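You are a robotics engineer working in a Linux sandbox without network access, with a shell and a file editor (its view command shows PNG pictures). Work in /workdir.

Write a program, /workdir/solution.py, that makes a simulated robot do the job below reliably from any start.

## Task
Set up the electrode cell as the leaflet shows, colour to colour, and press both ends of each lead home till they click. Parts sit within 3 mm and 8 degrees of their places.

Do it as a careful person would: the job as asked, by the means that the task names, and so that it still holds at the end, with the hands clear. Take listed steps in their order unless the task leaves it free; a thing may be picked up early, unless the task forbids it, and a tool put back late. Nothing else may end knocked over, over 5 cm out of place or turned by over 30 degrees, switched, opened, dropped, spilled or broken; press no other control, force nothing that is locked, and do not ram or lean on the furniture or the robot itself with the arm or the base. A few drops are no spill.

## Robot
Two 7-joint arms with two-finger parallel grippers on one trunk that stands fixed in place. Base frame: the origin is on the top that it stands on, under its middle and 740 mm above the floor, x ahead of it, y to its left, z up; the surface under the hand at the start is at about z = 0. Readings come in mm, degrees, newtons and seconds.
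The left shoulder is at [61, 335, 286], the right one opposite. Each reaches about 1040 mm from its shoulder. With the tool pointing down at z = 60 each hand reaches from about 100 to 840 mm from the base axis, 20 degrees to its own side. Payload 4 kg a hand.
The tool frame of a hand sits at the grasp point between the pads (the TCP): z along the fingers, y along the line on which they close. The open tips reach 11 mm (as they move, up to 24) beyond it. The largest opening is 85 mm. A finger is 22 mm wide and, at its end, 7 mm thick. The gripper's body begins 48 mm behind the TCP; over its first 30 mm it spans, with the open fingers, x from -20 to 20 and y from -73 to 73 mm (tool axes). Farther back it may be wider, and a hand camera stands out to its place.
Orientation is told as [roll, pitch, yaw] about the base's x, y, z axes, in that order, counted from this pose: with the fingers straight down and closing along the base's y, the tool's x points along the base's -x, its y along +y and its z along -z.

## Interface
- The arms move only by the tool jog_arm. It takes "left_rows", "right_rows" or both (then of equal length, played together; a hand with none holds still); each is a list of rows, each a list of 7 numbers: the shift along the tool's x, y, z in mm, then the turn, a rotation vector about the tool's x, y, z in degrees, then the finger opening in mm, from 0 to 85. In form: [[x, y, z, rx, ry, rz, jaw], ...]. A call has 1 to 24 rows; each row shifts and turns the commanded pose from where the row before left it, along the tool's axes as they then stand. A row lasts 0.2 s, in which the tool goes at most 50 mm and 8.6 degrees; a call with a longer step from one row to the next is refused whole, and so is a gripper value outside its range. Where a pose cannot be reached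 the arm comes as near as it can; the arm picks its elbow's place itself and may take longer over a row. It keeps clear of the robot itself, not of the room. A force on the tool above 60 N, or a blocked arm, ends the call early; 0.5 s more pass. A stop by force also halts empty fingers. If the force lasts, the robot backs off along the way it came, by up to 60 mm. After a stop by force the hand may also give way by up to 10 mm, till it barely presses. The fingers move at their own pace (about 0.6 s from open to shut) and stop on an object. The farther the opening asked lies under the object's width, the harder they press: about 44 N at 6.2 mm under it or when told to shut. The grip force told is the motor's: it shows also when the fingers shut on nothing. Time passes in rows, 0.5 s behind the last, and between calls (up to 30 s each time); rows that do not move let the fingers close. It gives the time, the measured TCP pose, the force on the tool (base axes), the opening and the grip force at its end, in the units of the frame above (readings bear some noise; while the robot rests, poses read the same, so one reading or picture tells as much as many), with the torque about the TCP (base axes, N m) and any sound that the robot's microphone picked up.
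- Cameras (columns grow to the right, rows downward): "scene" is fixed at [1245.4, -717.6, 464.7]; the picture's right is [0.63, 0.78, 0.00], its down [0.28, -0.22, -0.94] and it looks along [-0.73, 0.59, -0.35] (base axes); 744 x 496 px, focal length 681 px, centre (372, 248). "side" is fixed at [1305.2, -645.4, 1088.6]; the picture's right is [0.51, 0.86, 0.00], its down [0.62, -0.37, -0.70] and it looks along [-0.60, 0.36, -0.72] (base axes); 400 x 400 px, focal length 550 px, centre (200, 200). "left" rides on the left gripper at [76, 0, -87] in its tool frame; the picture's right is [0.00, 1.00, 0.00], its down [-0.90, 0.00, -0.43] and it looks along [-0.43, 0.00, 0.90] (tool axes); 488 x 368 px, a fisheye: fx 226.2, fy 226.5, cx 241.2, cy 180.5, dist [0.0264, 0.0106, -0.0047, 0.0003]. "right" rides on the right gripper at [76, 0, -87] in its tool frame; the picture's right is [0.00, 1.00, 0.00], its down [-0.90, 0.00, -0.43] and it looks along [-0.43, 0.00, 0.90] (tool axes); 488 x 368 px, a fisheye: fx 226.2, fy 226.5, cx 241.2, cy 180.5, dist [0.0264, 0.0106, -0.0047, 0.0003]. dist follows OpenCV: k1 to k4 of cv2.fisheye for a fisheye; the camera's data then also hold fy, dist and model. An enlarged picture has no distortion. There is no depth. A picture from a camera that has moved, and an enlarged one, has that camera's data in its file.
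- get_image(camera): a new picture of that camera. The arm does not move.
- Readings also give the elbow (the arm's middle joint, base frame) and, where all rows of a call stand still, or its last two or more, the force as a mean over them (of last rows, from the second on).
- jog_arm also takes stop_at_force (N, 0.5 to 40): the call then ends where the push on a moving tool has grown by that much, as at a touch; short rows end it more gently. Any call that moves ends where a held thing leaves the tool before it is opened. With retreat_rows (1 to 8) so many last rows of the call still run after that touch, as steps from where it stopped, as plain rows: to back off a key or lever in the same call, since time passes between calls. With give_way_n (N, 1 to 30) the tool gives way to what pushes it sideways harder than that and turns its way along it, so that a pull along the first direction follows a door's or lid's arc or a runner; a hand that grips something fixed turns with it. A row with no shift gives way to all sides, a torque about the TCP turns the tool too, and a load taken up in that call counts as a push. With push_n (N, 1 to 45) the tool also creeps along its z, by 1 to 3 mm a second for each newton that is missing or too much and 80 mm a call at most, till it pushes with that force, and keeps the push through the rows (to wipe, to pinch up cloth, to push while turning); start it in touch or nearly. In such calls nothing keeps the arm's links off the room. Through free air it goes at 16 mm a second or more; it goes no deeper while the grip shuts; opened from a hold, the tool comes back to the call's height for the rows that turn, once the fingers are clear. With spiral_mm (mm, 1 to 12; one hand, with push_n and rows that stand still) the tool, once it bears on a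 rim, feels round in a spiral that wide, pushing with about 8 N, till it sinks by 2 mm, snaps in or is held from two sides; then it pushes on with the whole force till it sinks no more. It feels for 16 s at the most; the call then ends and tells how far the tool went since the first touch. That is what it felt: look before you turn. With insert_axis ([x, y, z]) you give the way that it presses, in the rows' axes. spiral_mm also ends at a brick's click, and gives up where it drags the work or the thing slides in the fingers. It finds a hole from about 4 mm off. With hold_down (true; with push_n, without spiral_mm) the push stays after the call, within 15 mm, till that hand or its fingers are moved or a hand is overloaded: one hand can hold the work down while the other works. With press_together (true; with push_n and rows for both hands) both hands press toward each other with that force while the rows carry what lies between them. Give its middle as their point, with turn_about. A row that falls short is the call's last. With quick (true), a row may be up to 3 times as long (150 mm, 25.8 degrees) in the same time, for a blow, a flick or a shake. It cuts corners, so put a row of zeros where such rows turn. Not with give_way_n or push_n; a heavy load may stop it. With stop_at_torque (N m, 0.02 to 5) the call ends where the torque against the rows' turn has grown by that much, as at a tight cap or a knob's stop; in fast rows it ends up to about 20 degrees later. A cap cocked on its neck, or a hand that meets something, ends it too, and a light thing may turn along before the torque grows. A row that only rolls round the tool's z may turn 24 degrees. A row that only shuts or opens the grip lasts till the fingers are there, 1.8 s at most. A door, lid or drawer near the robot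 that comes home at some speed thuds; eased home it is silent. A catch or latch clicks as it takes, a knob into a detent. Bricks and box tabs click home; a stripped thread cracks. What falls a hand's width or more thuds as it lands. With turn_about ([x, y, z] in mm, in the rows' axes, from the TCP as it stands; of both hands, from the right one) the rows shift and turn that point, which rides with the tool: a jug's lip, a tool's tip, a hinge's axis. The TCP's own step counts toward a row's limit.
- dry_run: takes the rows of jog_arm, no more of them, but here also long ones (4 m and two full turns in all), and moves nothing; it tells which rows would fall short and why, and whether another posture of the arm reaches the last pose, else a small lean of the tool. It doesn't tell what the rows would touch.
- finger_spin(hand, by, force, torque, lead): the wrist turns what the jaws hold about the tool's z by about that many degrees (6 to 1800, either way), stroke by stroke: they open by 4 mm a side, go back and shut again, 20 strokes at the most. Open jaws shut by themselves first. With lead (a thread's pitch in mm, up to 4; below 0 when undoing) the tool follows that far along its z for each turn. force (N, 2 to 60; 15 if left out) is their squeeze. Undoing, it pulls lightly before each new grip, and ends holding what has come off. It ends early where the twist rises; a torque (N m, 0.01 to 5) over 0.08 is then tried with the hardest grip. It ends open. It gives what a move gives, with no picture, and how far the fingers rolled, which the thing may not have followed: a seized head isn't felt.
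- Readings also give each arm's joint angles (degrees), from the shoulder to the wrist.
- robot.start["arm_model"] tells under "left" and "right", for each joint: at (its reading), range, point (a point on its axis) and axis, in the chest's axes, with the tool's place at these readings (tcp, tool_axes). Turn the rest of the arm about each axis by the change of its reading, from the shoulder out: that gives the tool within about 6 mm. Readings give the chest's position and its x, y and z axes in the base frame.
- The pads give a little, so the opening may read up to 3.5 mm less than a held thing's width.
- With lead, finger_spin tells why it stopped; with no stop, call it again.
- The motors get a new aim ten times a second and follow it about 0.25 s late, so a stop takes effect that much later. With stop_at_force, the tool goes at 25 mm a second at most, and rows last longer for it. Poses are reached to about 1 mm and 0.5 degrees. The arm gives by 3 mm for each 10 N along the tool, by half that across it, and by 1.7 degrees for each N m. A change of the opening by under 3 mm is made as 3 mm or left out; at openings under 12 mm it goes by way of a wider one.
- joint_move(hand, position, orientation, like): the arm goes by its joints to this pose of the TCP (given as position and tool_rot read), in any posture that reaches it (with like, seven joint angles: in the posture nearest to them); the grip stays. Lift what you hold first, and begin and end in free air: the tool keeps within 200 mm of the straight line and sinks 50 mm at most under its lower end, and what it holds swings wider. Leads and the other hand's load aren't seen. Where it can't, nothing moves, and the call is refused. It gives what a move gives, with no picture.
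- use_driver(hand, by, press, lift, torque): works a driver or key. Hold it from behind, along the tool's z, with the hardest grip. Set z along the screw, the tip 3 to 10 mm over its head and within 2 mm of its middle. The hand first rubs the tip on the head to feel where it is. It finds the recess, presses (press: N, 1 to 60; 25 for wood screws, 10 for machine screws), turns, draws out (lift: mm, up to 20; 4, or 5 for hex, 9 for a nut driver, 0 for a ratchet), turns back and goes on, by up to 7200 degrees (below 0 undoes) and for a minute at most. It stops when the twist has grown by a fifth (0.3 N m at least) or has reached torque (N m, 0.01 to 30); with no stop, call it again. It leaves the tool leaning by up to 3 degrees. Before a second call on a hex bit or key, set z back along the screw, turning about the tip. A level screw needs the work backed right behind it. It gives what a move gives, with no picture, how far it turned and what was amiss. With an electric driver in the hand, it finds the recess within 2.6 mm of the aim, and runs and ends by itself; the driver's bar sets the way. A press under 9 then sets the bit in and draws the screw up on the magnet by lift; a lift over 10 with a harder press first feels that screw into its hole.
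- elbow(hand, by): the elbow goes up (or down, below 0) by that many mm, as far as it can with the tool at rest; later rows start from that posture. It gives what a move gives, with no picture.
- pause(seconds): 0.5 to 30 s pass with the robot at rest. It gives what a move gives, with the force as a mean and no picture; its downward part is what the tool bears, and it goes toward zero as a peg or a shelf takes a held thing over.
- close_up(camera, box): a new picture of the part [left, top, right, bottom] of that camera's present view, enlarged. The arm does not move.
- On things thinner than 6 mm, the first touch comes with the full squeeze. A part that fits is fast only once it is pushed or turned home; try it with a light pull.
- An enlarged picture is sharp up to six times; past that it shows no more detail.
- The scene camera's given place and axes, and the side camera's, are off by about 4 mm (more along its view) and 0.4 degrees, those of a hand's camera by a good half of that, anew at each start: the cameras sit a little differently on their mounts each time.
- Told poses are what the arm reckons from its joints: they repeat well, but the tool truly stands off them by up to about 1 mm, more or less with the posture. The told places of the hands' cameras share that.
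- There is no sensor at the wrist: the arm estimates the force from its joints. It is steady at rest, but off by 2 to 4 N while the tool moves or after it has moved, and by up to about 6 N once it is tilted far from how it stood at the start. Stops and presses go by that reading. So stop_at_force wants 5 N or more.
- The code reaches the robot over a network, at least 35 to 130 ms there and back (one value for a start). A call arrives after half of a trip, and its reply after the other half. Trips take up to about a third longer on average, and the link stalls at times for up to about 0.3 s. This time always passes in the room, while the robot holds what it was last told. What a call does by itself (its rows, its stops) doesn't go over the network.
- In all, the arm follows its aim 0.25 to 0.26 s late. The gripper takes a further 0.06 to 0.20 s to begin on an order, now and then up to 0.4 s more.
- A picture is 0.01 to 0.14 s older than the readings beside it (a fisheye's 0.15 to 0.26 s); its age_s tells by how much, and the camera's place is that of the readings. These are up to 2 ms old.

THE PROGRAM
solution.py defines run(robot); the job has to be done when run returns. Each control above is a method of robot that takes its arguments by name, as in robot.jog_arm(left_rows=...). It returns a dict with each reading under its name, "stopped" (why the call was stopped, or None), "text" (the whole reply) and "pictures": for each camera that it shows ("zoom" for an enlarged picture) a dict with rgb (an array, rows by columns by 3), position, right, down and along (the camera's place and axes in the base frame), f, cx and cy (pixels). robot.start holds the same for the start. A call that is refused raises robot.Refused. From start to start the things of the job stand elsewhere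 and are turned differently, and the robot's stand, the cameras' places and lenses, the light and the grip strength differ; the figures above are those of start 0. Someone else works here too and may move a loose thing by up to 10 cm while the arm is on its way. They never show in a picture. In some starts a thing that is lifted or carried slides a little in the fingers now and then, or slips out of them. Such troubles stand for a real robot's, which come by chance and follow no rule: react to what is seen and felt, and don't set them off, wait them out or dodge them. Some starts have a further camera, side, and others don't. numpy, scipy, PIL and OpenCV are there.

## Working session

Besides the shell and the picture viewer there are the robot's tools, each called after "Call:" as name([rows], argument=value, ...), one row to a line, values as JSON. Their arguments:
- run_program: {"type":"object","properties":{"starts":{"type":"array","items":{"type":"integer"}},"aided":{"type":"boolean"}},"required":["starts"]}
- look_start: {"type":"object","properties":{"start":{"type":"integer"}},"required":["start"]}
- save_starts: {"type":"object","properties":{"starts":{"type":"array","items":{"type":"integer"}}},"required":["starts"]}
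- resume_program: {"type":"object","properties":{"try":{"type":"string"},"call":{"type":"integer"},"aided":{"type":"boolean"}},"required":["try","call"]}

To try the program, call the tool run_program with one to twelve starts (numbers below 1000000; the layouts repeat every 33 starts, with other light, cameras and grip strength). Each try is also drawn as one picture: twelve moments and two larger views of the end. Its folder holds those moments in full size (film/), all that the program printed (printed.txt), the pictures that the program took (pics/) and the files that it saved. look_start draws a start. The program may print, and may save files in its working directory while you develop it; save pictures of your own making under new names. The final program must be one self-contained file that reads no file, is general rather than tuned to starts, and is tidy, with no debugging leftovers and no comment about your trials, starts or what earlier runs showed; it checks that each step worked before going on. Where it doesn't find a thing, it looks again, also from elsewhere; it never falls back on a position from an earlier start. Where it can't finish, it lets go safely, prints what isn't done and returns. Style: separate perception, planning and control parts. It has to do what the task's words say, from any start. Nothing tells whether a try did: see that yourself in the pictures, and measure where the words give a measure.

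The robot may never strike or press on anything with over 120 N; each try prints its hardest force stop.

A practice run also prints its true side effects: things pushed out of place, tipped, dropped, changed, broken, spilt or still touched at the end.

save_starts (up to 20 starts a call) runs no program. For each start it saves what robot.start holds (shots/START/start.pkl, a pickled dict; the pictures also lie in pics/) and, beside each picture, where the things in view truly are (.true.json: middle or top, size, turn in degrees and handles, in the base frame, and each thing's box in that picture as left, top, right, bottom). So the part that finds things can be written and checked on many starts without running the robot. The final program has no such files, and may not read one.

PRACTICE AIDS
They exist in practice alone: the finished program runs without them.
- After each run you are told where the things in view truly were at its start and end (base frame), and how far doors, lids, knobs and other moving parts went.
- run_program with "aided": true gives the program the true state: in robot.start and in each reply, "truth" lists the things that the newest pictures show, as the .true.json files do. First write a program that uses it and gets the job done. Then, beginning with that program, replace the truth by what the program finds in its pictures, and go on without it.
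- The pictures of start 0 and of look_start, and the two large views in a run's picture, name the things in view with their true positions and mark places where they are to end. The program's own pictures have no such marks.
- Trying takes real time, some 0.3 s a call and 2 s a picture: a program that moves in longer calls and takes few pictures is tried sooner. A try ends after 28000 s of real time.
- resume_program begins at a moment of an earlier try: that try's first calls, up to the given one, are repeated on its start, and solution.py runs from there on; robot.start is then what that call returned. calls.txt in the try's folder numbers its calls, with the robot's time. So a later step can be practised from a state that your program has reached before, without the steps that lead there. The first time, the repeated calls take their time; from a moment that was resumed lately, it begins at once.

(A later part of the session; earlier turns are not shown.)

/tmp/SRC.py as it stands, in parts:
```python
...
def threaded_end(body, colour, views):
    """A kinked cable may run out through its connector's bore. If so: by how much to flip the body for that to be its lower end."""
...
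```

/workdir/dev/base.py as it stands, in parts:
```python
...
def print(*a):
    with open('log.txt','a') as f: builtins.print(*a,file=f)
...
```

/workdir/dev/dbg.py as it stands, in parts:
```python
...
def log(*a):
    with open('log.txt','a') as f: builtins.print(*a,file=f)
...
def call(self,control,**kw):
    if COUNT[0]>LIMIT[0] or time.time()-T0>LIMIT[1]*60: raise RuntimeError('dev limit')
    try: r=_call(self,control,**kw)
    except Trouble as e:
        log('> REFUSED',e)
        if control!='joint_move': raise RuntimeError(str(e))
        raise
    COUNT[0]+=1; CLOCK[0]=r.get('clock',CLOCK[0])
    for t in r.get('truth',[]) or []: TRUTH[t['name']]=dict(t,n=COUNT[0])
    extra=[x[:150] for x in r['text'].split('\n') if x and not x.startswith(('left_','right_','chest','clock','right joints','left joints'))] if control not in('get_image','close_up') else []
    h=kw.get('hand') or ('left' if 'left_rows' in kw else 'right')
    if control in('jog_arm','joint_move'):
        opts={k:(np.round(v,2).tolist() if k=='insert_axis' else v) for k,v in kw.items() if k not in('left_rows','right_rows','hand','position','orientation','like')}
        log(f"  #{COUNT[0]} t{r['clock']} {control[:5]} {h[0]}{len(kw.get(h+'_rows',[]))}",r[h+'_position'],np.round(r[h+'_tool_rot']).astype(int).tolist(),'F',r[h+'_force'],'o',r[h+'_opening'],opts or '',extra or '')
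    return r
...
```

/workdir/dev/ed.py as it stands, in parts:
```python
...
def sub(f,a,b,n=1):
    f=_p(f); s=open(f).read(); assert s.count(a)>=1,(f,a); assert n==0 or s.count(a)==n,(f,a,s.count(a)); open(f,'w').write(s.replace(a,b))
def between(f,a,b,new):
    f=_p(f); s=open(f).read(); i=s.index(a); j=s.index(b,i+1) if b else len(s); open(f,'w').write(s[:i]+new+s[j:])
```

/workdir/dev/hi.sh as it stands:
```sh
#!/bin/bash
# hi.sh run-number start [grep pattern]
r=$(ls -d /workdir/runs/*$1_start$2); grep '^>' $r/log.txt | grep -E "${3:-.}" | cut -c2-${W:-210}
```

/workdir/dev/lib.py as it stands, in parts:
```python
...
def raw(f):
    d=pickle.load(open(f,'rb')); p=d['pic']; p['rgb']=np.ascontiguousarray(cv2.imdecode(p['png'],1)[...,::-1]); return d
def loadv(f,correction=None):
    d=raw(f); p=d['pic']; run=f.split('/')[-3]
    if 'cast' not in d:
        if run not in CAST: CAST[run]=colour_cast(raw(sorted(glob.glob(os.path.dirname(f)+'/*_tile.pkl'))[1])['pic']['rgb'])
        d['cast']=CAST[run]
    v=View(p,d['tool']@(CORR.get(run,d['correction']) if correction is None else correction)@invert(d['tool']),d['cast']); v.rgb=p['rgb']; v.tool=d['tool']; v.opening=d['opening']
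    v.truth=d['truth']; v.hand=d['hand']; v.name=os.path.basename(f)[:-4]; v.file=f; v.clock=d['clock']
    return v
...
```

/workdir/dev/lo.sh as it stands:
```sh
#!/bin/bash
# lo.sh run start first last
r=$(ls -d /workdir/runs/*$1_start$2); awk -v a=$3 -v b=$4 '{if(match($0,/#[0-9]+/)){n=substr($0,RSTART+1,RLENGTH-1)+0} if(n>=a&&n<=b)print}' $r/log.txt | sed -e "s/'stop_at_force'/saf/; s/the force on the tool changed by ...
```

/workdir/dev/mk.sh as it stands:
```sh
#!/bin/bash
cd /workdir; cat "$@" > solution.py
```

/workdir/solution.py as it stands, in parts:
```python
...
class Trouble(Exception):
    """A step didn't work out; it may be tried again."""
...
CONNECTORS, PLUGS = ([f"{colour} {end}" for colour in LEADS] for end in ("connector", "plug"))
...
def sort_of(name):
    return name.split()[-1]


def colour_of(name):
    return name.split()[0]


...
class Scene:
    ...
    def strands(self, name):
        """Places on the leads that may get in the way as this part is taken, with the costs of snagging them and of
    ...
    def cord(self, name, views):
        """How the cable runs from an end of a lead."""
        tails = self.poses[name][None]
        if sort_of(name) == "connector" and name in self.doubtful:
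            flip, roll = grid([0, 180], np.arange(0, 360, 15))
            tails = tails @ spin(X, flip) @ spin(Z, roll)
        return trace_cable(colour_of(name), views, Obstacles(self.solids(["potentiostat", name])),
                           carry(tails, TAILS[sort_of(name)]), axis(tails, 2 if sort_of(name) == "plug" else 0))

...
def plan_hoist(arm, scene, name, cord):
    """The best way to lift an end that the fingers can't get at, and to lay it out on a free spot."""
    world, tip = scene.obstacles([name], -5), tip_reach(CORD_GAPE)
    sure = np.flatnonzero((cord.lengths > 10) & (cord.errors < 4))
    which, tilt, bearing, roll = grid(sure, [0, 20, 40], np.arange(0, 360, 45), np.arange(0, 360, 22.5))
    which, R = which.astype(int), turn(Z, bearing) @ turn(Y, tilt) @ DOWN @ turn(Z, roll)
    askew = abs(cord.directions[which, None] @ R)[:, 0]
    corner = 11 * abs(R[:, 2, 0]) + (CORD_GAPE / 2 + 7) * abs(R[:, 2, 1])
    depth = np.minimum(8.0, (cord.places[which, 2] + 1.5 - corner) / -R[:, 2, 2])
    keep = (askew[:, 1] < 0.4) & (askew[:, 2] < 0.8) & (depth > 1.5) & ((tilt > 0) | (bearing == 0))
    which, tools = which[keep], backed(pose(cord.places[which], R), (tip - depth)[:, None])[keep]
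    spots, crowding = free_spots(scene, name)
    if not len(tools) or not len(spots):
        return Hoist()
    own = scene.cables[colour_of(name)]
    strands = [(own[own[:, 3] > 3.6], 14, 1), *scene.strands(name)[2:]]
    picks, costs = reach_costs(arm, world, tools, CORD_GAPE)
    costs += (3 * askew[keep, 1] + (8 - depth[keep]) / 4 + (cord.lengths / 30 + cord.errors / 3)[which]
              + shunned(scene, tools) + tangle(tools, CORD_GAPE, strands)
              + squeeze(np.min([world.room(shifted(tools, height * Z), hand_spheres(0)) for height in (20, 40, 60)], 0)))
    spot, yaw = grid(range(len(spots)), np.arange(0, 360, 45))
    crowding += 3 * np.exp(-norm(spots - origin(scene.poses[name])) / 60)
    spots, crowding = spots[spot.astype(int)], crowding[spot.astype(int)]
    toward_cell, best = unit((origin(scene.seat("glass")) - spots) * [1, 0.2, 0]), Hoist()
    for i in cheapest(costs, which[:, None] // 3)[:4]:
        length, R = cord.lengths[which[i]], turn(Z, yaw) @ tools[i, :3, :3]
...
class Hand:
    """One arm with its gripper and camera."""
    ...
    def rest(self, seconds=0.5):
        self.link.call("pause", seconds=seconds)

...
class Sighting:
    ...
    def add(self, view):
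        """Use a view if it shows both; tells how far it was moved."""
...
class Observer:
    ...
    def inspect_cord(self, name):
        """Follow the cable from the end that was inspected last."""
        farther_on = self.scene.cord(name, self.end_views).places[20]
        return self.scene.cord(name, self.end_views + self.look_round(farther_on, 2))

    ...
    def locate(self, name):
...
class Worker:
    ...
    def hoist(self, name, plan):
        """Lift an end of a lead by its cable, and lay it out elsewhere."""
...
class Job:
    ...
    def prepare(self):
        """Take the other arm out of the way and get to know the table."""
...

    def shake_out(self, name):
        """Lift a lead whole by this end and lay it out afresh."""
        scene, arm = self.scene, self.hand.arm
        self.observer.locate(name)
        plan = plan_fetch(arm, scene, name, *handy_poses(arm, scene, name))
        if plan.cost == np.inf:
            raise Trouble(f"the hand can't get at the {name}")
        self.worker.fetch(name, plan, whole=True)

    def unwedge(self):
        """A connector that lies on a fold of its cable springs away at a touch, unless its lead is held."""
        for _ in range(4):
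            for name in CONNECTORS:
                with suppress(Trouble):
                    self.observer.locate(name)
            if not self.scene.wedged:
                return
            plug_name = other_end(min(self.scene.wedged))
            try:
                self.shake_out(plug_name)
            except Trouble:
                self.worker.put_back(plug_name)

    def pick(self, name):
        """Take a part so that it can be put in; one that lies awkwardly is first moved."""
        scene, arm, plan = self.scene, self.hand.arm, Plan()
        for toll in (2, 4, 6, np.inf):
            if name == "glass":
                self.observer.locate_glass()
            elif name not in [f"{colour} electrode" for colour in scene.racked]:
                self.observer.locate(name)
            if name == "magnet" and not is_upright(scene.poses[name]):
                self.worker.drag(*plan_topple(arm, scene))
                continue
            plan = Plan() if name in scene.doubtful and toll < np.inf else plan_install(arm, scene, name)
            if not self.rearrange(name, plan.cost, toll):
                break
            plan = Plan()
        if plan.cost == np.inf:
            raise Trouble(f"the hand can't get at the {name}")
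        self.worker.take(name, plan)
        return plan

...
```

View /tmp/v.png

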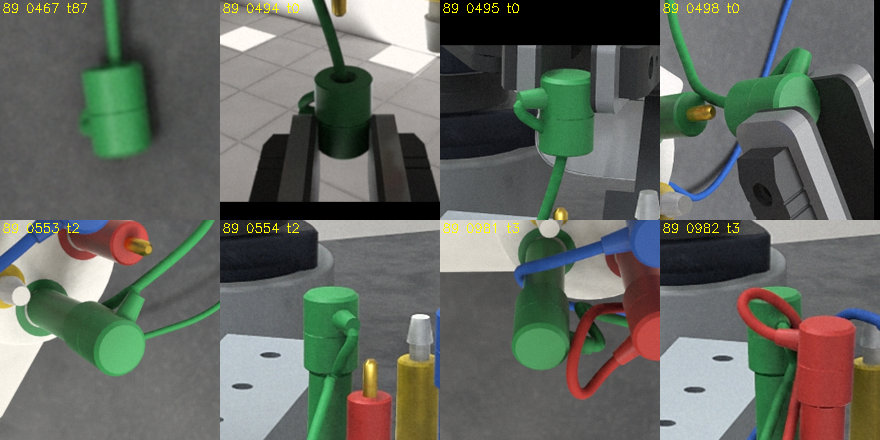

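```bash
cd /workdir && W=130 dev/lo.sh 055 89 480 493 | sed 's/t[0-9]*\.[0-9] //' | cut -c1-150; cat > /tmp/a.py <<'E'
exec(open('/workdir/dev/l.py').read())
import glob
for ns in ((461,464,467),(464,467,471),(428,431,435)):
    fs=[glob.glob(f'/workdir/runs/055_start89/v/v{n:04d}_*.pkl')[0] for n in ns]
    vs=[loadv(f) for f in fs]
    T=raw(glob.glob(f'/workdir/runs/055_start89/v/v{476 if ns[0]>450 else 440:04d}_*.pkl')[0])['poses']['green connector']
    print(threaded_end(T,'green',vs))
E
python3 /tmp/a.py; cat dev/l.py | head -30
```

```text
  #480 r1 [378.7, -378.1, 29.2] [-10, -2, -169] F [0.9, -0.5, 0.3] o 14.8  
  #481 r7 [379.0, -378.2, 64.2] [-10, -2, -169] F [0.4, -1.1, -0.4] o 14.8 {saf: 12} 
> #481 take green connector  
  #482 r11 [379.2, -378.7, 281.6] [-10, -2, -169] F [1.3, -1.4, -1.7] o 14.8  
  #483 joint r0 [425.7, -431.6, 234.2] [1, -16, -149] F [0.9, 1.1, -0.8] o 14.8  
  #484 joint r0 [533.4, -460.5, 214.0] [13, -44, -123] F [-0.3, 0.5, -2.6] o 14.8  
  #485 joint r0 [704.0, -281.5, 291.3] [-143, -90, 78] F [0.8, 0.0, -3.5] o 14.8  
  #486 r22 [705.1, -281.9, 590.7] [-137, -90, 72] F [0.4, -0.6, -4.3] o 14.8  
  #487 r18 [466.0, -283.3, 590.9] [-148, -90, 82] F [1.1, -0.4, -4.0] o 14.8  
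  #488 l1 [299.7, 270.2, 499.6] [0, 0, 60] F [0.0, 2.5, 2.4] o 40.3  
  #489 l1 [299.7, 270.2, 499.6] [0, 0, 60] F [0.1, 2.7, 2.4] o 40.3  
>  #489 park   
  #490 r18 [465.8, -283.4, 351.1] [-144, -90, 79] F [-0.2, 0.0, -3.8] o 14.8  
> #490 lay_out green connector  
  #491 joint r0 [425.0, -115.8, 281.4] [-140, -90, 105] F [-0.5, -0.2, -3.1] o 14.8  
  #492 r5 [425.2, -115.7, 184.4] [-148, -90, 113] F [1.0, -1.3, -3.8] o 14.8  
>      share 0.69
>      share 0.63
[np.float64(0.0)]
[np.float64(0.0)]
[np.float64(0.0)]
exec(open('/workdir/dev/lib.py').read().split("if __name__")[0])
np.set_printoptions(precision=2,suppress=True,linewidth=200)
RUNS=[f'019_start{i}' for i in(0,2,3,7,9,11,12,14)]+[f'018_start{i}' for i in(1,10,17)]
```

```bash
cd /workdir && grep -n "^class Cord" -B1 -A62 src/b_view.py; cat dev/ed.py; grep -n "def best_postures" -A28 src/d_motion.py; grep -n "def raised" -A10 src/d_motion.py
```

```text
260-
261:class Cord(NamedTuple):
262-    """A stretch of cable from an end on."""
263-    places: np.ndarray
264-    directions: np.ndarray
265-    lengths: np.ndarray                 # from that end
266-    errors: np.ndarray                  # about how far each place may be off
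267-
268-
269-def trace_cable(colour, views, solid, starts, directions, step=4.0):
270-    """Follow a cable from the likeliest of the starts, on the smooth line that the views bear out best."""
271-    depths = [colour_depth(view, colour) for view in views]
272-    bends = np.r_[[Z], heading(*grid(np.arange(0, 360, 45), [83, 73, 58]))]
273-    paths, costs = starts[:, None], np.zeros(len(starts))
274-    for _ in range(40):
275-        ways = bends @ frame(directions, [0.3, 0.5, 0.1]).swapaxes(1, 2)
276-        places = paths[:, -1:] + step * ways
277-        misfit = np.clip(1.3 - depth_at(views, depths, places), 0, np.where(hidden(views, paths[:, -1]), 0.8, 3)[..., None])
278-        costs = (costs[:, None] + misfit.sum(0) + (angle(bends, Z) / 17) ** 2 / 2 + places[..., 2] / 400
279-                 + np.maximum(1.5 - solid.distance(places, 5), 0)).ravel()
280-        order = np.argsort(costs)[:2000]
281-        states = np.c_[places.reshape(-1, 3)[order] / 1.2, ways.reshape(-1, 3)[order] * 4]
282-        order = order[np.sort(np.unique(np.round(states), axis=0, return_index=True)[1])[:250]]
283-        paths = np.concatenate([paths[order // len(bends)], places.reshape(-1, 1, 3)[order]], 1)
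284-        directions, costs = ways.reshape(-1, 3)[order], costs[order]
285-    path = paths[0]
286-    directions = unit(np.gradient(ndimage.uniform_filter1d(path, 3, axis=0, mode="nearest"), axis=0))
287-    across = unit(np.cross(directions, [path - view.eye for view in views]))
288-    across *= (depth_at(views, depths, path) > 0)[..., None]
289-    known = np.linalg.eigvalsh(np.einsum("vpi,vpj->pij", across, across))[:, 1]
290-    return Cord(path, directions, step * np.arange(len(path)), 0.7 / np.sqrt(np.maximum(known, 1e-6)))
import glob
def _p(f): return glob.glob(f'/workdir/src/{f}_*.py')[0] if len(f)==1 else '/workdir/'+f
def sub(f,a,b,n=1):
    f=_p(f); s=open(f).read(); assert s.count(a)>=1,(f,a); assert n==0 or s.count(a)==n,(f,a,s.count(a)); open(f,'w').write(s.replace(a,b))
def between(f,a,b,new):
    f=_p(f); s=open(f).read(); i=s.index(a); j=s.index(b,i+1) if b else len(s); open(f,'w').write(s[:i]+new+s[j:])
106:    def best_postures(self, stations, world, play=1.2):
107-        """For rows of poses, each to be passed in one posture: its joint angles and its cost."""
108-        q, elbow = self.postures(stations)
109-        slack = self.slack(q).min(1)
110-        wrist = origin(stations) - self.WRIST * axis(stations, 2)
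111-        room = np.tile(world.clearance(*self.links(elbow, wrist[..., None, :])).min(1), 2)
112-        cost = (np.exp(-np.maximum(slack, 0) / 12).sum(-1) * 3 + np.tile(abs(self.SWIVELS), 2) / 45
113-                + (abs(q[:, 0, :, 4]) / 2.5) ** 4 + np.exp(-np.maximum(room, 0) / 25))
114-        cost[(slack.min(-1) < 6) | (room < 0) | (np.ptp(q, axis=1).max(-1) > play)] = np.inf
115-        best, rows = cost.argmin(1), np.arange(len(q))
116-        return q[rows, 0, best], cost[rows, best]
117-
118-
119-FINGERS = box([-14, 14], [-60, 60], [-60, 26])          # where they may be, in the tool frame
120-
121-
122-def hand_spheres(opening, load=None):
123-    """Spheres that cover gripper, camera, wrist and what is held: centres (tool frame), radii."""
124-    face, tip = opening / 2, tip_reach(opening)
125-    knuckle, corner = (face + 7.5, tip - 44.5), (face + 25.5, tip - 51)
126-    crank = np.array([55.2, -63.5]) + opening / 85 * np.array([6.9, -23.8])
127-    rows = []
128-    for start, end, count, xs, radius in [
129-            ((face + 3.5, tip - 3.5), (face + 3.5, tip - 34), 6, (-7.5, 0, 7.5), 3.5),
130-            ((face + 9.5, tip - 10.5), (face + 9.5, tip - 38), 5, (-3, 3), 4.2),
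131-            (knuckle, corner, 3, (-7, 7), 9), (corner, crank, 4, (-6, 6), 11),
132-            (crank, (30.6, -83.5), 2, (0,), 17), (knuckle, (13.2, -77.5), 3, (-12, 12), 10)]:
133-        for y, z in np.linspace(start, end, count):
134-            rows += [(x, side * y, z, radius) for x in xs for side in (-1, 1)]
88:    def raised(self, T, height):
89-        """A pose lifted to at least this height, and drawn in as far as the arm's length asks."""
90-        T = shifted(T, Z * max(0.0, height - T[2, 3]))
91-        reach = origin(T) - self.WRIST * axis(T, 2) - self.shoulder
92-        excess = norm(reach[:2]) - np.sqrt(max((self.UPPER + self.FORE - 13) ** 2 - reach[2] ** 2, 0))
93-        return shifted(T, -unit(reach * [1, 1, 0]) * max(excess, 0))
94-
95-    def links(self, elbow, wrist):
96-        """Spheres round the upper arm and the forearm."""
97-        s = np.linspace(0, 1, 6)[:-1, None]
98-        elbow, wrist = elbow[..., None, :], wrist[..., None, :]
```

```bash
cd /workdir && cp -r src /tmp/src_055 && cat > /tmp/e.py <<'E'
exec(open('/workdir/dev/ed.py').read())
sub('c','''        if sort_of(name) == "connector" and name in self.doubtful:
''','''        if sort_of(name) == "connector" and name in self.doubtful | self.wedged:
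''')
sub('e','''    sure = np.flatnonzero((cord.lengths > 10) & (cord.errors < 4))
''','''    wedged = name in scene.wedged                         # then the fingers have to shut before its leap gets to them
    sure = np.flatnonzero((cord.lengths > (100 if wedged else 10)) & (cord.errors < 4))
''')
sub('e','''    strands = [(own[own[:, 3] > 3.6], 14, 1), *scene.strands(name)[2:]]
''','''    strands = [(own[own[:, 3] > 3.6], 14, 1), (own, 0, 12 * wedged), *scene.strands(name)[2:]]
''')
sub('e','''    costs += (3 * askew[keep, 1] + (8''','''    costs += ((20 if wedged else 3) * askew[keep, 1] + (8''')
between('i','    def shake_out(self, name):','    def pick(self, name):','''    def shake_out(self, name):
        """Lift a connector by its cable, and lay it out afresh."""
        self.observer.locate(name)
        plan = plan_hoist(self.hand.arm, self.scene, name, self.observer.inspect_cord(name))
        if plan.cost == np.inf:
            raise Trouble(f"the hand can't get at the {name}")
        self.worker.hoist(name, plan)
        self.scene.lifted.add(colour_of(name))

    def unwedge(self):
        """A connector that lies on a fold of its cable springs away at a touch, unless its lead is held."""
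        for _ in range(4):
            for name in CONNECTORS:
                with suppress(Trouble):
                    self.observer.locate(name)
            if not self.scene.wedged:
                return
            with suppress(Trouble):
                self.shake_out(min(self.scene.wedged))

''')
E
python3 /tmp/e.py; cat > dev/x20.py <<'E'
def _run(robot):
    job=Job(robot); job.prepare(); S=job.scene; L=job.hand.link
    ends=lambda: ' '.join(f"{n[0]}{n.split()[1][0]}{np.array(TRUTH[n]['centre']).astype(int).tolist()}".replace(' ','') for n in CONNECTORS+PLUGS)
    _g=Hand.grip
    def g(self,jaw):
        _g(self,jaw)
        if jaw==0 and self is job.hand:
            for i in range(4): L.call('get_image',camera='scene'); log('> W',CLOCK[0],self.opening,ends()); self.rest()
    Hand.grip=g
    for n in CONNECTORS:
        with suppress(Trouble): job.observer.locate(n)
    log('> W before',ends())
    for n in sorted(S.wedged):
        with suppress(Trouble): job.shake_out(n)
        with suppress(Trouble): job.observer.locate(n)
        log('> W after',ends(),S.threaded)
    if not S.lifted: log('> W none')
E
dev/mk.sh src/*.py dev/dbg.py dev/x20.py; python3 -c "compile(open('/workdir/solution.py').read(),'s','exec')"
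```

```text
(no output)
```

Call:
run_program(starts=[5,16,18,20,23,26,27,94], aided=true)

```text
start 5: the program ran to its end; ended at 177 s after 111 calls; force stops 0; side effects: none; picture: runs/057_start5/film.png
truly, at the start (base frame, mm): glass cell middle [289.0, -285.0, 30.0], turned 67.0 degrees; stirring magnet middle [608.0, -212.0, 6.0], turned -109.0 degrees; cell lid middle [421.0, -255.0, 11.0], turned -99.0 degrees; green electrode middle [268.0, -156.0, 51.0], turned -19.0 degrees; red electrode middle [192.0, -130.0, 51.0], turned -19.0 degrees; blue electrode middle [306.0, -168.0, 51.0], turned -19.0 degrees; yellow gas tube middle [230.0, -143.0, 52.0], turned -19.0 degrees; green connector middle [734.0, -246.0, 7.0], turned 167.0 degrees; green plug middle [843.0, -203.0, 6.0], turned -91.0 degrees; red connector middle [655.0, -10.0, 8.0], turned -27.0 degrees; red plug middle [859.0, -147.0, 6.0], turned 96.0 degrees; blue connector middle [518.0, 28.0, 8.0], turned 86.0 degrees; blue plug middle [801.0, -18.0, 6.0], turned 96.0 degrees; leaflet middle [594.0, 219.0, 133.0], turned -1.0 degrees; potentiostat middle [530.0, -118.0, 56.0], turned 0.0 degrees; blue lead middle [682.0, -11.0, 4.0]
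truly, at the end (base frame, mm): glass cell middle [289.0, -285.0, 30.0], turned 67.0 degrees; stirring magnet middle [608.0, -212.0, 6.0], turned -109.0 degrees; cell lid middle [421.0, -255.0, 11.0], turned -99.0 degrees; green electrode middle [268.0, -156.0, 51.0], turned -19.0 degrees; red electrode middle [192.0, -130.0, 51.0], turned -19.0 degrees; blue electrode middle [306.0, -168.0, 51.0], turned -19.0 degrees; yellow gas tube middle [230.0, -143.0, 52.0], turned -19.0 degrees; green connector middle [734.0, -246.0, 7.0], turned 167.0 degrees; green plug middle [843.0, -203.0, 6.0], turned -91.0 degrees; red connector middle [655.0, -10.0, 8.0], turned -27.0 degrees; red plug middle [859.0, -147.0, 6.0], turned 96.0 degrees; blue connector middle [518.0, 28.0, 8.0], turned 86.0 degrees; blue plug middle [801.0, -18.0, 6.0], turned 96.0 degrees; green lead middle [864.0, -259.0, 4.0]; red lead middle [786.0, -135.0, 3.0]; potentiostat middle [530.0, -118.0, 56.0], turned 0.0 degrees

start 16: the program ran to its end; ended at 258 s after 163 calls; force stops 0; side effects: none; picture: runs/057_start16/film.png
truly, at the start (base frame, mm): glass cell middle [276.0, -17.0, 30.0], turned 99.0 degrees; stirring magnet middle [428.0, 7.0, 6.0], turned 158.0 degrees; cell lid middle [478.0, -283.0, 11.0], turned 48.0 degrees; green electrode middle [267.0, -226.0, 51.0], turned 9.0 degrees; red electrode middle [188.0, -239.0, 51.0], turned 9.0 degrees; blue electrode middle [306.0, -219.0, 51.0], turned 9.0 degrees; yellow gas tube middle [227.0, -232.0, 52.0], turned 9.0 degrees; green connector middle [622.0, -16.0, 8.0], turned 152.0 degrees; green plug middle [714.0, -290.0, 6.0], turned -109.0 degrees; red connector middle [587.0, -324.0,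 7.0], turned -156.0 degrees; red plug middle [811.0, -239.0, 6.0], turned 118.0 degrees; blue connector middle [481.0, 6.0, 8.0], turned 51.0 degrees; blue plug middle [733.0, -84.0, 6.0], turned 82.0 degrees; potentiostat middle [530.0, -118.0, 56.0], turned 0.0 degrees; leaflet middle [480.0, 166.0, 133.0], turned -7.0 degrees; blue lead middle [648.0, -50.0, 5.0]
truly, at the end (base frame, mm): glass cell middle [276.0, -17.0, 30.0], turned 99.0 degrees; stirring magnet middle [428.0, 7.0, 6.0], turned 158.0 degrees; cell lid middle [478.0, -283.0, 11.0], turned 48.0 degrees; green electrode middle [267.0, -226.0, 51.0], turned 9.0 degrees; red electrode middle [188.0, -239.0, 51.0], turned 9.0 degrees; blue electrode middle [306.0, -219.0, 51.0], turned 9.0 degrees; yellow gas tube middle [227.0, -232.0, 52.0], turned 9.0 degrees; green connector middle [546.0, -239.0, 9.0], turned 94.0 degrees; green plug middle [582.0, -261.0, 6.0], turned 19.0 degrees; red connector middle [596.0, -343.0, 7.0], turned -92.0 degrees; red plug middle [811.0, -239.0, 6.0], turned 150.0 degrees; blue connector middle [484.0, 7.0, 7.0], turned 28.0 degrees; blue plug middle [739.0, -119.0, 6.0], turned 67.0 degrees; red lead middle [741.0, -285.0, 3.0]; green lead middle [483.0, -223.0, 6.0]; potentiostat middle [530.0, -118.0, 56.0], turned 0.0 degrees

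start 18: the program ran to its end; ended at 178 s after 109 calls; force stops 0; side effects: none; picture: runs/057_start18/film.png
truly, at the start (base frame, mm): glass cell middle [654.0, -277.0, 30.0], turned 9.0 degrees; stirring magnet middle [745.0, -297.0, 6.0], turned 119.0 degrees; cell lid middle [380.0, -316.0, 11.0], turned 45.0 degrees; green electrode middle [297.0, -102.0, 51.0], turned -11.0 degrees; red electrode middle [219.0, -87.0, 51.0], turned -11.0 degrees; blue electrode middle [337.0, -109.0, 51.0], turned -11.0 degrees; yellow gas tube middle [258.0, -94.0, 52.0], turned -11.0 degrees; green connector middle [766.0, -80.0, 8.0], turned -115.0 degrees; green plug middle [796.0, -342.0, 6.0], turned -86.0 degrees; red connector middle [511.0, 23.0, 8.0], turned -165.0 degrees; red plug middle [768.0, -173.0, 6.0], turned 94.0 degrees; blue connector middle [784.0, -34.0, 8.0], turned 162.0 degrees; blue plug middle [894.0, 7.0, 6.0], turned 98.0 degrees; leaflet middle [484.0, 180.0, 133.0], turned -8.0 degrees; electrode holder middle [278.0, -98.0, 27.0], turned -11.0 degrees; potentiostat middle [580.0, -118.0, 56.0], turned 0.0 degrees
truly, at the end (base frame, mm): glass cell middle [654.0, -277.0, 30.0], turned 9.0 degrees; stirring magnet middle [745.0, -297.0, 6.0], turned 119.0 degrees; cell lid middle [380.0, -316.0, 11.0], turned 45.0 degrees; green electrode middle [297.0, -102.0, 51.0], turned -11.0 degrees; red electrode middle [219.0, -87.0, 51.0], turned -11.0 degrees; blue electrode middle [337.0, -109.0, 51.0], turned -11.0 degrees; yellow gas tube middle [258.0, -94.0, 52.0], turned -11.0 degrees; green connector middle [766.0, -80.0, 8.0], turned -115.0 degrees; green plug middle [796.0, -342.0, 6.0], turned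 -86.0 degrees; red connector middle [511.0, 23.0, 8.0], turned -165.0 degrees; red plug middle [768.0, -173.0, 6.0], turned 94.0 degrees; blue connector middle [784.0, -34.0, 8.0], turned 162.0 degrees; blue plug middle [894.0, 7.0, 6.0], turned 98.0 degrees; potentiostat middle [580.0, -118.0, 56.0], turned 0.0 degrees; red lead middle [663.0, -57.0, 4.0]; green lead middle [824.0, -223.0, 10.0]

start 20: the program ran to its end; ended at 171 s after 106 calls; force stops 0; side effects: none; picture: runs/057_start20/film.png
truly, at the start (base frame, mm): glass cell middle [704.0, -305.0, 30.0], turned 83.0 degrees; stirring magnet middle [331.0, 61.0, 6.0], turned 32.0 degrees; cell lid middle [161.0, -298.0, 11.0], turned 169.0 degrees; green electrode middle [416.0, -249.0, 51.0], turned 3.0 degrees; red electrode middle [336.0, -254.0, 51.0], turned 3.0 degrees; blue electrode middle [456.0, -247.0, 51.0], turned 3.0 degrees; yellow gas tube middle [376.0, -251.0, 52.0], turned 3.0 degrees; green connector middle [580.0, -245.0, 8.0], turned 75.0 degrees; green plug middle [881.0, -250.0, 6.0], turned -81.0 degrees; red connector middle [790.0, -140.0, 8.0], turned 132.0 degrees; red plug middle [894.0, -98.0, 6.0], turned -90.0 degrees; blue connector middle [620.0, -333.0, 8.0], turned 138.0 degrees; blue plug middle [801.0, -66.0, 6.0], turned 74.0 degrees; electrode holder middle [396.0, -250.0, 27.0], turned 3.0 degrees; leaflet middle [647.0, 207.0, 133.0], turned -6.0 degrees; potentiostat middle [580.0, -118.0, 56.0], turned 0.0 degrees
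truly, at the end (base frame, mm): glass cell middle [704.0, -305.0, 30.0], turned 83.0 degrees; stirring magnet middle [331.0, 61.0, 6.0], turned 32.0 degrees; cell lid middle [161.0, -298.0, 11.0], turned 169.0 degrees; green electrode middle [416.0, -249.0, 51.0], turned 3.0 degrees; red electrode middle [336.0, -254.0, 51.0], turned 3.0 degrees; blue electrode middle [456.0, -247.0, 51.0], turned 3.0 degrees; yellow gas tube middle [376.0, -251.0, 52.0], turned 3.0 degrees; green connector middle [580.0, -245.0, 8.0], turned 75.0 degrees; green plug middle [881.0, -250.0, 6.0], turned -81.0 degrees; red connector middle [790.0, -140.0, 8.0], turned 132.0 degrees; red plug middle [894.0, -98.0, 6.0], turned -90.0 degrees; blue connector middle [620.0, -333.0, 8.0], turned 138.0 degrees; blue plug middle [801.0, -66.0, 6.0], turned 74.0 degrees; blue lead middle [727.0, -199.0, 5.0]; green lead middle [759.0, -214.0, 3.0]; potentiostat middle [580.0, -118.0, 56.0], turned 0.0 degrees

start 23: the program ran to its end; ended at 175 s after 110 calls; force stops 0; side effects: none; picture: runs/057_start23/film.png
truly, at the start (base frame, mm): glass cell middle [591.0, -6.0, 30.0], turned 173.0 degrees; stirring magnet middle [310.0, -343.0, 6.0], turned 50.0 degrees; cell lid middle [468.0, -288.0, 11.0], turned -2.0 degrees; green electrode middle [230.0, -86.0, 51.0], turned -36.0 degrees; red electrode middle [165.0, -40.0, 51.0], turned -36.0 degrees; blue electrode middle [263.0, -110.0, 51.0], turned -36.0 degrees; yellow gas tube middle [198.0, -63.0, 52.0], turned -36.0 degrees; green connector middle [734.0, -242.0, 9.0], turned 159.0 degrees; green plug middle [845.0, -208.0, 8.0], turned -141.0 degrees; red connector middle [576.0, -295.0,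 7.0], turned 66.0 degrees; red plug middle [726.0, -154.0, 6.0], turned 100.0 degrees; blue connector middle [778.0, -384.0, 7.0], turned 119.0 degrees; blue plug middle [747.0, -57.0, 6.0], turned 104.0 degrees; leaflet middle [531.0, 202.0, 133.0], turned 0.0 degrees; potentiostat middle [530.0, -118.0, 56.0], turned 0.0 degrees; red lead middle [734.0, -224.0, 2.0]
truly, at the end (base frame, mm): glass cell middle [591.0, -6.0, 30.0], turned 173.0 degrees; stirring magnet middle [310.0, -343.0, 6.0], turned 50.0 degrees; cell lid middle [468.0, -288.0, 11.0], turned -2.0 degrees; green electrode middle [230.0, -86.0, 51.0], turned -36.0 degrees; red electrode middle [165.0, -40.0, 51.0], turned -36.0 degrees; blue electrode middle [263.0, -110.0, 51.0], turned -36.0 degrees; yellow gas tube middle [198.0, -63.0, 52.0], turned -36.0 degrees; green connector middle [734.0, -242.0, 9.0], turned 159.0 degrees; green plug middle [845.0, -208.0, 8.0], turned -141.0 degrees; red connector middle [576.0, -295.0, 7.0], turned 66.0 degrees; red plug middle [726.0, -154.0, 6.0], turned 100.0 degrees; blue connector middle [778.0, -384.0, 7.0], turned 119.0 degrees; blue plug middle [747.0, -57.0, 6.0], turned 104.0 degrees; red lead middle [734.0, -224.0, 2.0]; blue lead middle [807.0, -199.0, 4.0]; green lead middle [861.0, -270.0, 3.0]

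start 26: the program ran to its end; ended at 192 s after 127 calls; force stops 0; side effects: none; picture: runs/057_start26/film.png
truly, at the start (base frame, mm): glass cell middle [616.0, -272.0, 30.0], turned 6.0 degrees; stirring magnet middle [263.0, -309.0, 6.0], turned 48.0 degrees; cell lid middle [310.0, -221.0, 11.0], turned 173.0 degrees; green electrode middle [228.0, -55.0, 51.0], turned 34.0 degrees; red electrode middle [161.0, -100.0, 51.0], turned 34.0 degrees; blue electrode middle [261.0, -33.0, 51.0], turned 34.0 degrees; yellow gas tube middle [195.0, -78.0, 52.0], turned 34.0 degrees; green connector middle [687.0, -296.0, 8.0], turned -34.0 degrees; green plug middle [844.0, -206.0, 6.0], turned -101.0 degrees; red connector middle [438.0, -368.0, 7.0], turned -40.0 degrees; red plug middle [712.0, -269.0, 6.0], turned 85.0 degrees; blue connector middle [487.0, -267.0, 6.0], turned -121.0 degrees; blue plug middle [786.0, -110.0, 6.0], turned 72.0 degrees; leaflet middle [555.0, 194.0, 133.0], turned -17.0 degrees; red lead middle [613.0, -322.0, 2.0]; potentiostat middle [530.0, -118.0, 56.0], turned 0.0 degrees
truly, at the end (base frame, mm): glass cell middle [616.0, -272.0, 30.0], turned 6.0 degrees; stirring magnet middle [263.0, -309.0, 6.0], turned 48.0 degrees; cell lid middle [310.0, -221.0, 11.0], turned 173.0 degrees; green electrode middle [228.0, -55.0, 51.0], turned 34.0 degrees; red electrode middle [161.0, -100.0, 51.0], turned 34.0 degrees; blue electrode middle [261.0, -33.0, 51.0], turned 34.0 degrees; yellow gas tube middle [195.0, -78.0, 52.0], turned 34.0 degrees; green connector middle [687.0, -296.0, 8.0], turned -34.0 degrees; green plug middle [844.0, -206.0, 6.0], turned -101.0 degrees; red connector middle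 [438.0, -368.0, 7.0], turned -40.0 degrees; red plug middle [712.0, -269.0, 6.0], turned 85.0 degrees; blue connector middle [487.0, -267.0, 6.0], turned -121.0 degrees; blue plug middle [786.0, -110.0, 6.0], turned 72.0 degrees; potentiostat middle [530.0, -118.0, 56.0], turned 0.0 degrees; red lead middle [613.0, -322.0, 2.0]; blue lead middle [645.0, -193.0, 2.0]

start 27: the program ran to its end; ended at 212 s after 136 calls; force stops 0; side effects: none; picture: runs/057_start27/film.png
truly, at the start (base frame, mm): glass cell middle [476.0, -335.0, 30.0], turned -164.0 degrees; stirring magnet middle [499.0, -227.0, 6.0], turned 70.0 degrees; cell lid middle [78.0, -222.0, 11.0], turned -89.0 degrees; green electrode middle [257.0, -3.0, 51.0], turned 23.0 degrees; red electrode middle [183.0, -34.0, 51.0], turned 23.0 degrees; blue electrode middle [293.0, 13.0, 51.0], turned 23.0 degrees; yellow gas tube middle [220.0, -18.0, 52.0], turned 23.0 degrees; green connector middle [569.0, -244.0, 8.0], turned 166.0 degrees; green plug middle [870.0, -284.0, 6.0], turned -93.0 degrees; red connector middle [510.0, -26.0, 6.0], turned -118.0 degrees; red plug middle [801.0, -177.0, 6.0], turned -81.0 degrees; blue connector middle [697.0, -15.0, 7.0], turned 173.0 degrees; blue plug middle [736.0, -74.0, 6.0], turned 90.0 degrees; potentiostat middle [530.0, -118.0, 56.0], turned 0.0 degrees; electrode holder middle [238.0, -10.0, 27.0], turned 23.0 degrees; leaflet middle [626.0, 188.0, 133.0], turned 3.0 degrees
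truly, at the end (base frame, mm): glass cell middle [476.0, -335.0, 30.0], turned -164.0 degrees; stirring magnet middle [499.0, -227.0, 6.0], turned 70.0 degrees; cell lid middle [78.0, -222.0, 11.0], turned -89.0 degrees; green electrode middle [257.0, -3.0, 51.0], turned 23.0 degrees; red electrode middle [183.0, -34.0, 51.0], turned 23.0 degrees; blue electrode middle [293.0, 13.0, 51.0], turned 23.0 degrees; yellow gas tube middle [220.0, -18.0, 52.0], turned 23.0 degrees; green connector middle [637.0, -303.0, 10.0], turned -35.0 degrees; green plug middle [773.0, -268.0, 6.0], turned -20.0 degrees; red connector middle [510.0, -26.0, 6.0], turned -118.0 degrees; red plug middle [801.0, -177.0, 6.0], turned -81.0 degrees; blue connector middle [697.0, -15.0, 7.0], turned 173.0 degrees; blue plug middle [736.0, -74.0, 6.0], turned 90.0 degrees; green lead middle [647.0, -272.0, 4.0]; potentiostat middle [530.0, -118.0, 56.0], turned 0.0 degrees; red lead middle [673.0, -83.0, 2.0]

start 94: the program ran to its end; ended at 173 s after 109 calls; force stops 0; side effects: none; picture: runs/057_start94/film.png
truly, at the start (base frame, mm): glass cell middle [521.0, 11.0, 30.0], turned 179.0 degrees; stirring magnet middle [604.0, -266.0, 6.0], turned -114.0 degrees; cell lid middle [198.0, -312.0, 11.0], turned -85.0 degrees; green electrode middle [239.0, -179.0, 51.0], turned -14.0 degrees; red electrode middle [162.0, -159.0, 51.0], turned -14.0 degrees; blue electrode middle [278.0, -189.0, 51.0], turned -14.0 degrees; yellow gas tube middle [201.0, -169.0, 52.0], turned -14.0 degrees; green connector middle [780.0, -268.0, 7.0], turned -78.0 degrees; green plug middle [918.0, -187.0, 6.0], turned 10.0 degrees; red connector middle [724.0, -145.0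, 6.0], turned -135.0 degrees; red plug middle [844.0, -100.0, 6.0], turned -99.0 degrees; blue connector middle [735.0, -34.0, 7.0], turned 158.0 degrees; blue plug middle [843.0, 1.0, 6.0], turned 74.0 degrees; leaflet middle [504.0, 182.0, 133.0], turned 3.0 degrees; potentiostat middle [530.0, -118.0, 56.0], turned 0.0 degrees
truly, at the end (base frame, mm): glass cell middle [521.0, 11.0, 30.0], turned 179.0 degrees; stirring magnet middle [604.0, -266.0, 6.0], turned -114.0 degrees; cell lid middle [198.0, -312.0, 11.0], turned -85.0 degrees; green electrode middle [239.0, -179.0, 51.0], turned -14.0 degrees; red electrode middle [162.0, -159.0, 51.0], turned -14.0 degrees; blue electrode middle [278.0, -189.0, 51.0], turned -14.0 degrees; yellow gas tube middle [201.0, -169.0, 52.0], turned -14.0 degrees; green connector middle [780.0, -268.0, 7.0], turned -78.0 degrees; green plug middle [918.0, -187.0, 6.0], turned 10.0 degrees; red connector middle [724.0, -145.0, 6.0], turned -135.0 degrees; red plug middle [844.0, -100.0, 6.0], turned -99.0 degrees; blue connector middle [735.0, -34.0, 7.0], turned 158.0 degrees; blue plug middle [843.0, 1.0, 6.0], turned 74.0 degrees; potentiostat middle [530.0, -118.0, 56.0], turned 0.0 degrees; blue lead middle [854.0, -74.0, 3.0]; red lead middle [845.0, -173.0, 3.0]
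```

```bash
cd /workdir; for s in 5 16 18 20 23 26 27 94; do echo "== $s"; W=190 dev/hi.sh 057 $s 'W |plan_hoist|inspect_cord|shake_out|EXC' | grep -v ends | sed 's/true#.*//' ; done | cut -c1-200
```

```text
== 5
 W before bc[518,28,8] gc[734,-246,7] rc[655,-10,8] bp[801,-18,6] gp[843,-203,6] rp[859,-147,6]
 #102 inspect_cord green connector = z[9, 10, 8, 7, 6, 3, 2, 2, 2, 2, 2] e[9, 1, 1, 1, 1, 1, 1, 1, 1, 1, 1] [ 738.2 -246.1    6.5]z[0.21, 0.98, 0.01]y167.7  
 #102 plan_hoist green connector = Hoist(inf) 
#102 shake_out green connector TROUBLE the hand can't get at the green connector 
 W after bc[518,28,8] gc[734,-246,7] rc[655,-10,8] bp[801,-18,6] gp[843,-203,6] rp[859,-147,6] set()
 W none
== 16
 W before bc[481,6,8] gc[622,-16,8] rc[587,-324,7] bp[733,-84,6] gp[714,-290,6] rp[811,-239,6]
 #101 inspect_cord green connector = z[6, 7, 5, 3, 2, 2, 2, 2, 2, 2, 2] e[9, 1, 1, 9, 3, 4, 5, 4, 4, 3, 3] [624.6 -16.2   7. ]z[0.51, 0.86, -0.05]y149.5  
 #101 plan_hoist green connector = Hoist(13.9 at [ 727.9 -147.2   23. ] hang 196 to [ 580.5 -256.3  220.5]) 
 W 169.1 2.0 bc[479,9,8] gc[626,-47,34] rc[596,-344,6] bp[734,-85,6] gp[714,-290,6] rp[811,-239,6]
 W 170.2 2.0 bc[479,9,8] gc[677,12,13] rc[596,-344,6] bp[734,-84,6] gp[714,-290,6] rp[811,-239,6]
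 W 171.3 2.0 bc[482,8,7] gc[797,-209,10] rc[596,-344,6] bp[746,-121,6] gp[714,-290,6] rp[811,-239,6]
 W 172.4 2.0 bc[482,8,7] gc[797,-209,10] rc[596,-344,6] bp[745,-121,6] gp[714,-290,6] rp[811,-239,6]
#127 shake_out green connector  cpu3
 W after bc[484,7,7] gc[546,-239,9] rc[596,-343,7] bp[739,-119,6] gp[582,-261,6] rp[811,-239,6] set()
 #154 inspect_cord red connector = z[1, 2, 3, 4, 4, 5, 5, 6, 6, 6, 8] e[9, 9, 9, 9, 9, 9, 9, 9, 9, 9, 9] [ 596.3 -338.6    6.7]z[-1.0, 0.04, -0.04]y-91.6  
 #154 plan_hoist red connector = Hoist(inf) 
#154 shake_out red connector TROUBLE the hand can't get at the red connector 
 W after bc[484,7,7] gc[546,-239,9] rc[596,-343,7] bp[739,-119,6] gp[582,-261,6] rp[811,-239,6] {'red connector'}
== 18
 W before bc[784,-34,8] gc[766,-80,8] rc[511,23,8] bp[894,7,6] gp[796,-342,6] rp[768,-173,6]
 #100 inspect_cord blue connector = z[6, 4, 3, 1, 2, 2, 3, 3, 1, 3, 2] e[1, 1, 1, 1, 1, 1, 1, 1, 1, 1, 1] [788.2 -35.8   6.9]z[0.37, 0.93, -0.05]y158.0  
 #100 plan_hoist blue connector = Hoist(inf) 
#100 shake_out blue connector TROUBLE the hand can't get at the blue connector 
 W after bc[784,-34,8] gc[766,-80,8] rc[511,23,8] bp[894,7,6] gp[796,-342,6] rp[768,-173,6] set()
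 W none
== 20
 W before bc[620,-333,8] gc[580,-245,8] rc[790,-140,8] bp[801,-66,6] gp[881,-250,6] rp[894,-98,6]
 #97 inspect_cord red connector = z[7, 5, 3, 2, 2, 3, 3, 2, 2, 2, 2] e[2, 9, 9, 9, 9, 9, 9, 9, 9, 9, 9] [ 791.4 -142.2    8.6]z[0.7, 0.71, -0.09]y135.9  
 #97 plan_hoist red connector = Hoist(inf) 
#97 shake_out red connector TROUBLE the hand can't get at the red connector 
 W after bc[620,-333,8] gc[580,-245,8] rc[790,-140,8] bp[801,-66,6] gp[881,-250,6] rp[894,-98,6] set()
 W none
== 23
 W before bc[778,-384,7] gc[734,-242,9] rc[576,-295,7] bp[747,-57,6] gp[845,-208,8] rp[726,-154,6]
 #101 inspect_cord green connector = z[5, 4, 3, 2, 2, 2, 2, 1, 2, 2, 1] e[2, 1, 1, 1, 1, 1, 1, 1, 1, 1, 1] [ 737.5 -243.2    8.4]z[0.38, 0.92, 0.09]y158.8  
 #101 plan_hoist green connector = Hoist(inf) 
#101 shake_out green connector TROUBLE the hand can't get at the green connector 
 W after bc[778,-384,7] gc[734,-242,9] rc[576,-295,7] bp[747,-57,6] gp[845,-208,8] rp[726,-154,6] set()
 W none
== 26
 W before bc[487,-267,6] gc[687,-296,8] rc[438,-368,7] bp[786,-110,6] gp[844,-206,6] rp[712,-269,6]
 #100 inspect_cord blue connector = z[23, 35, 46, 58, 72, 84, 98, 112, 125, 139, 152] e[9, 1, 9, 9, 9, 8, 3, 2, 3, 1, 9] [ 489.6 -265.3    6.9]z[-0.85, 0.52, 0.04]y-122.7  
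 #100 plan_hoist blue connector = Hoist(9.1 at [ 543.4 -297.6  130.5] hang 156 to [ 340.  -299.8  180.5]) 
 W 166.4 0.0 bc[487,-267,6] gc[687,-296,8] rc[438,-368,7] bp[786,-110,6] gp[844,-206,6] rp[712,-269,6]
 W 167.5 0.0 bc[487,-267,6] gc[687,-296,8] rc[438,-368,7] bp[786,-110,6] gp[844,-206,6] rp[712,-269,6]
 W 168.6 0.0 bc[487,-267,6] gc[687,-296,8] rc[438,-368,7] bp[786,-110,6] gp[844,-206,6] rp[712,-269,6]
 W 169.7 0.0 bc[487,-267,6] gc[687,-296,8] rc[438,-368,7] bp[786,-110,6] gp[844,-206,6] rp[712,-269,6]
#118 shake_out blue connector TROUBLE the fingers don't hold the cable 
 W after bc[487,-267,6] gc[687,-296,8] rc[438,-368,7] bp[786,-110,6] gp[844,-206,6] rp[712,-269,6] set()
 W none
== 27
 W before bc[697,-15,7] gc[569,-244,8] rc[510,-26,6] bp[736,-74,6] gp[870,-284,6] rp[801,-177,6]
 #100 inspect_cord green connector = z[11, 10, 6, 4, 3, 2, 2, 2, 3, 2, 2] e[1, 1, 1, 1, 1, 1, 1, 1, 3, 4, 5] [ 571.7 -244.7    7.2]z[0.25, 0.97, -0.01]y165.3  
 #100 plan_hoist green connector = Hoist(9.6 at [ 691.5 -252.3   23. ] hang 144 to [ 698.7 -297.3  168.5]) 
 W 166.2 1.5 bc[697,-15,7] gc[563,-269,8] rc[510,-26,6] bp[736,-74,6] gp[868,-285,6] rp[801,-177,6]
 W 167.5 1.5 bc[697,-15,7] gc[563,-269,8] rc[510,-26,6] bp[736,-74,6] gp[868,-285,6] rp[801,-177,6]
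 W 168.7 1.5 bc[697,-15,7] gc[563,-269,8] rc[510,-26,6] bp[736,-74,6] gp[868,-285,6] rp[801,-177,6]
 W 169.9 1.5 bc[697,-15,7] gc[563,-269,7] rc[510,-26,6] bp[736,-74,6] gp[868,-285,6] rp[801,-177,6]
#124 shake_out green connector  cpu3
 W after bc[697,-15,7] gc[637,-303,10] rc[510,-26,6] bp[736,-74,6] gp[773,-268,6] rp[801,-177,6] {'green connector'}
== 94
 W before bc[735,-34,7] gc[780,-268,7] rc[724,-145,6] bp[843,1,6] gp[918,-187,6] rp[844,-100,6]
 #100 inspect_cord blue connector = z[8, 6, 5, 3, 2, 2, 3, 4, 2, 1, 2] e[1, 1, 2, 2, 2, 1, 1, 1, 1, 1, 9] [737.7 -34.9   6.8]z[-0.39, -0.92, -0.03]y-22.9  
 #100 plan_hoist blue connector = Hoist(inf) 
#100 shake_out blue connector TROUBLE the hand can't get at the blue connector 
 W after bc[735,-34,7] gc[780,-268,7] rc[724,-145,6] bp[843,1,6] gp[918,-187,6] rp[844,-100,6] set()
 W none
```

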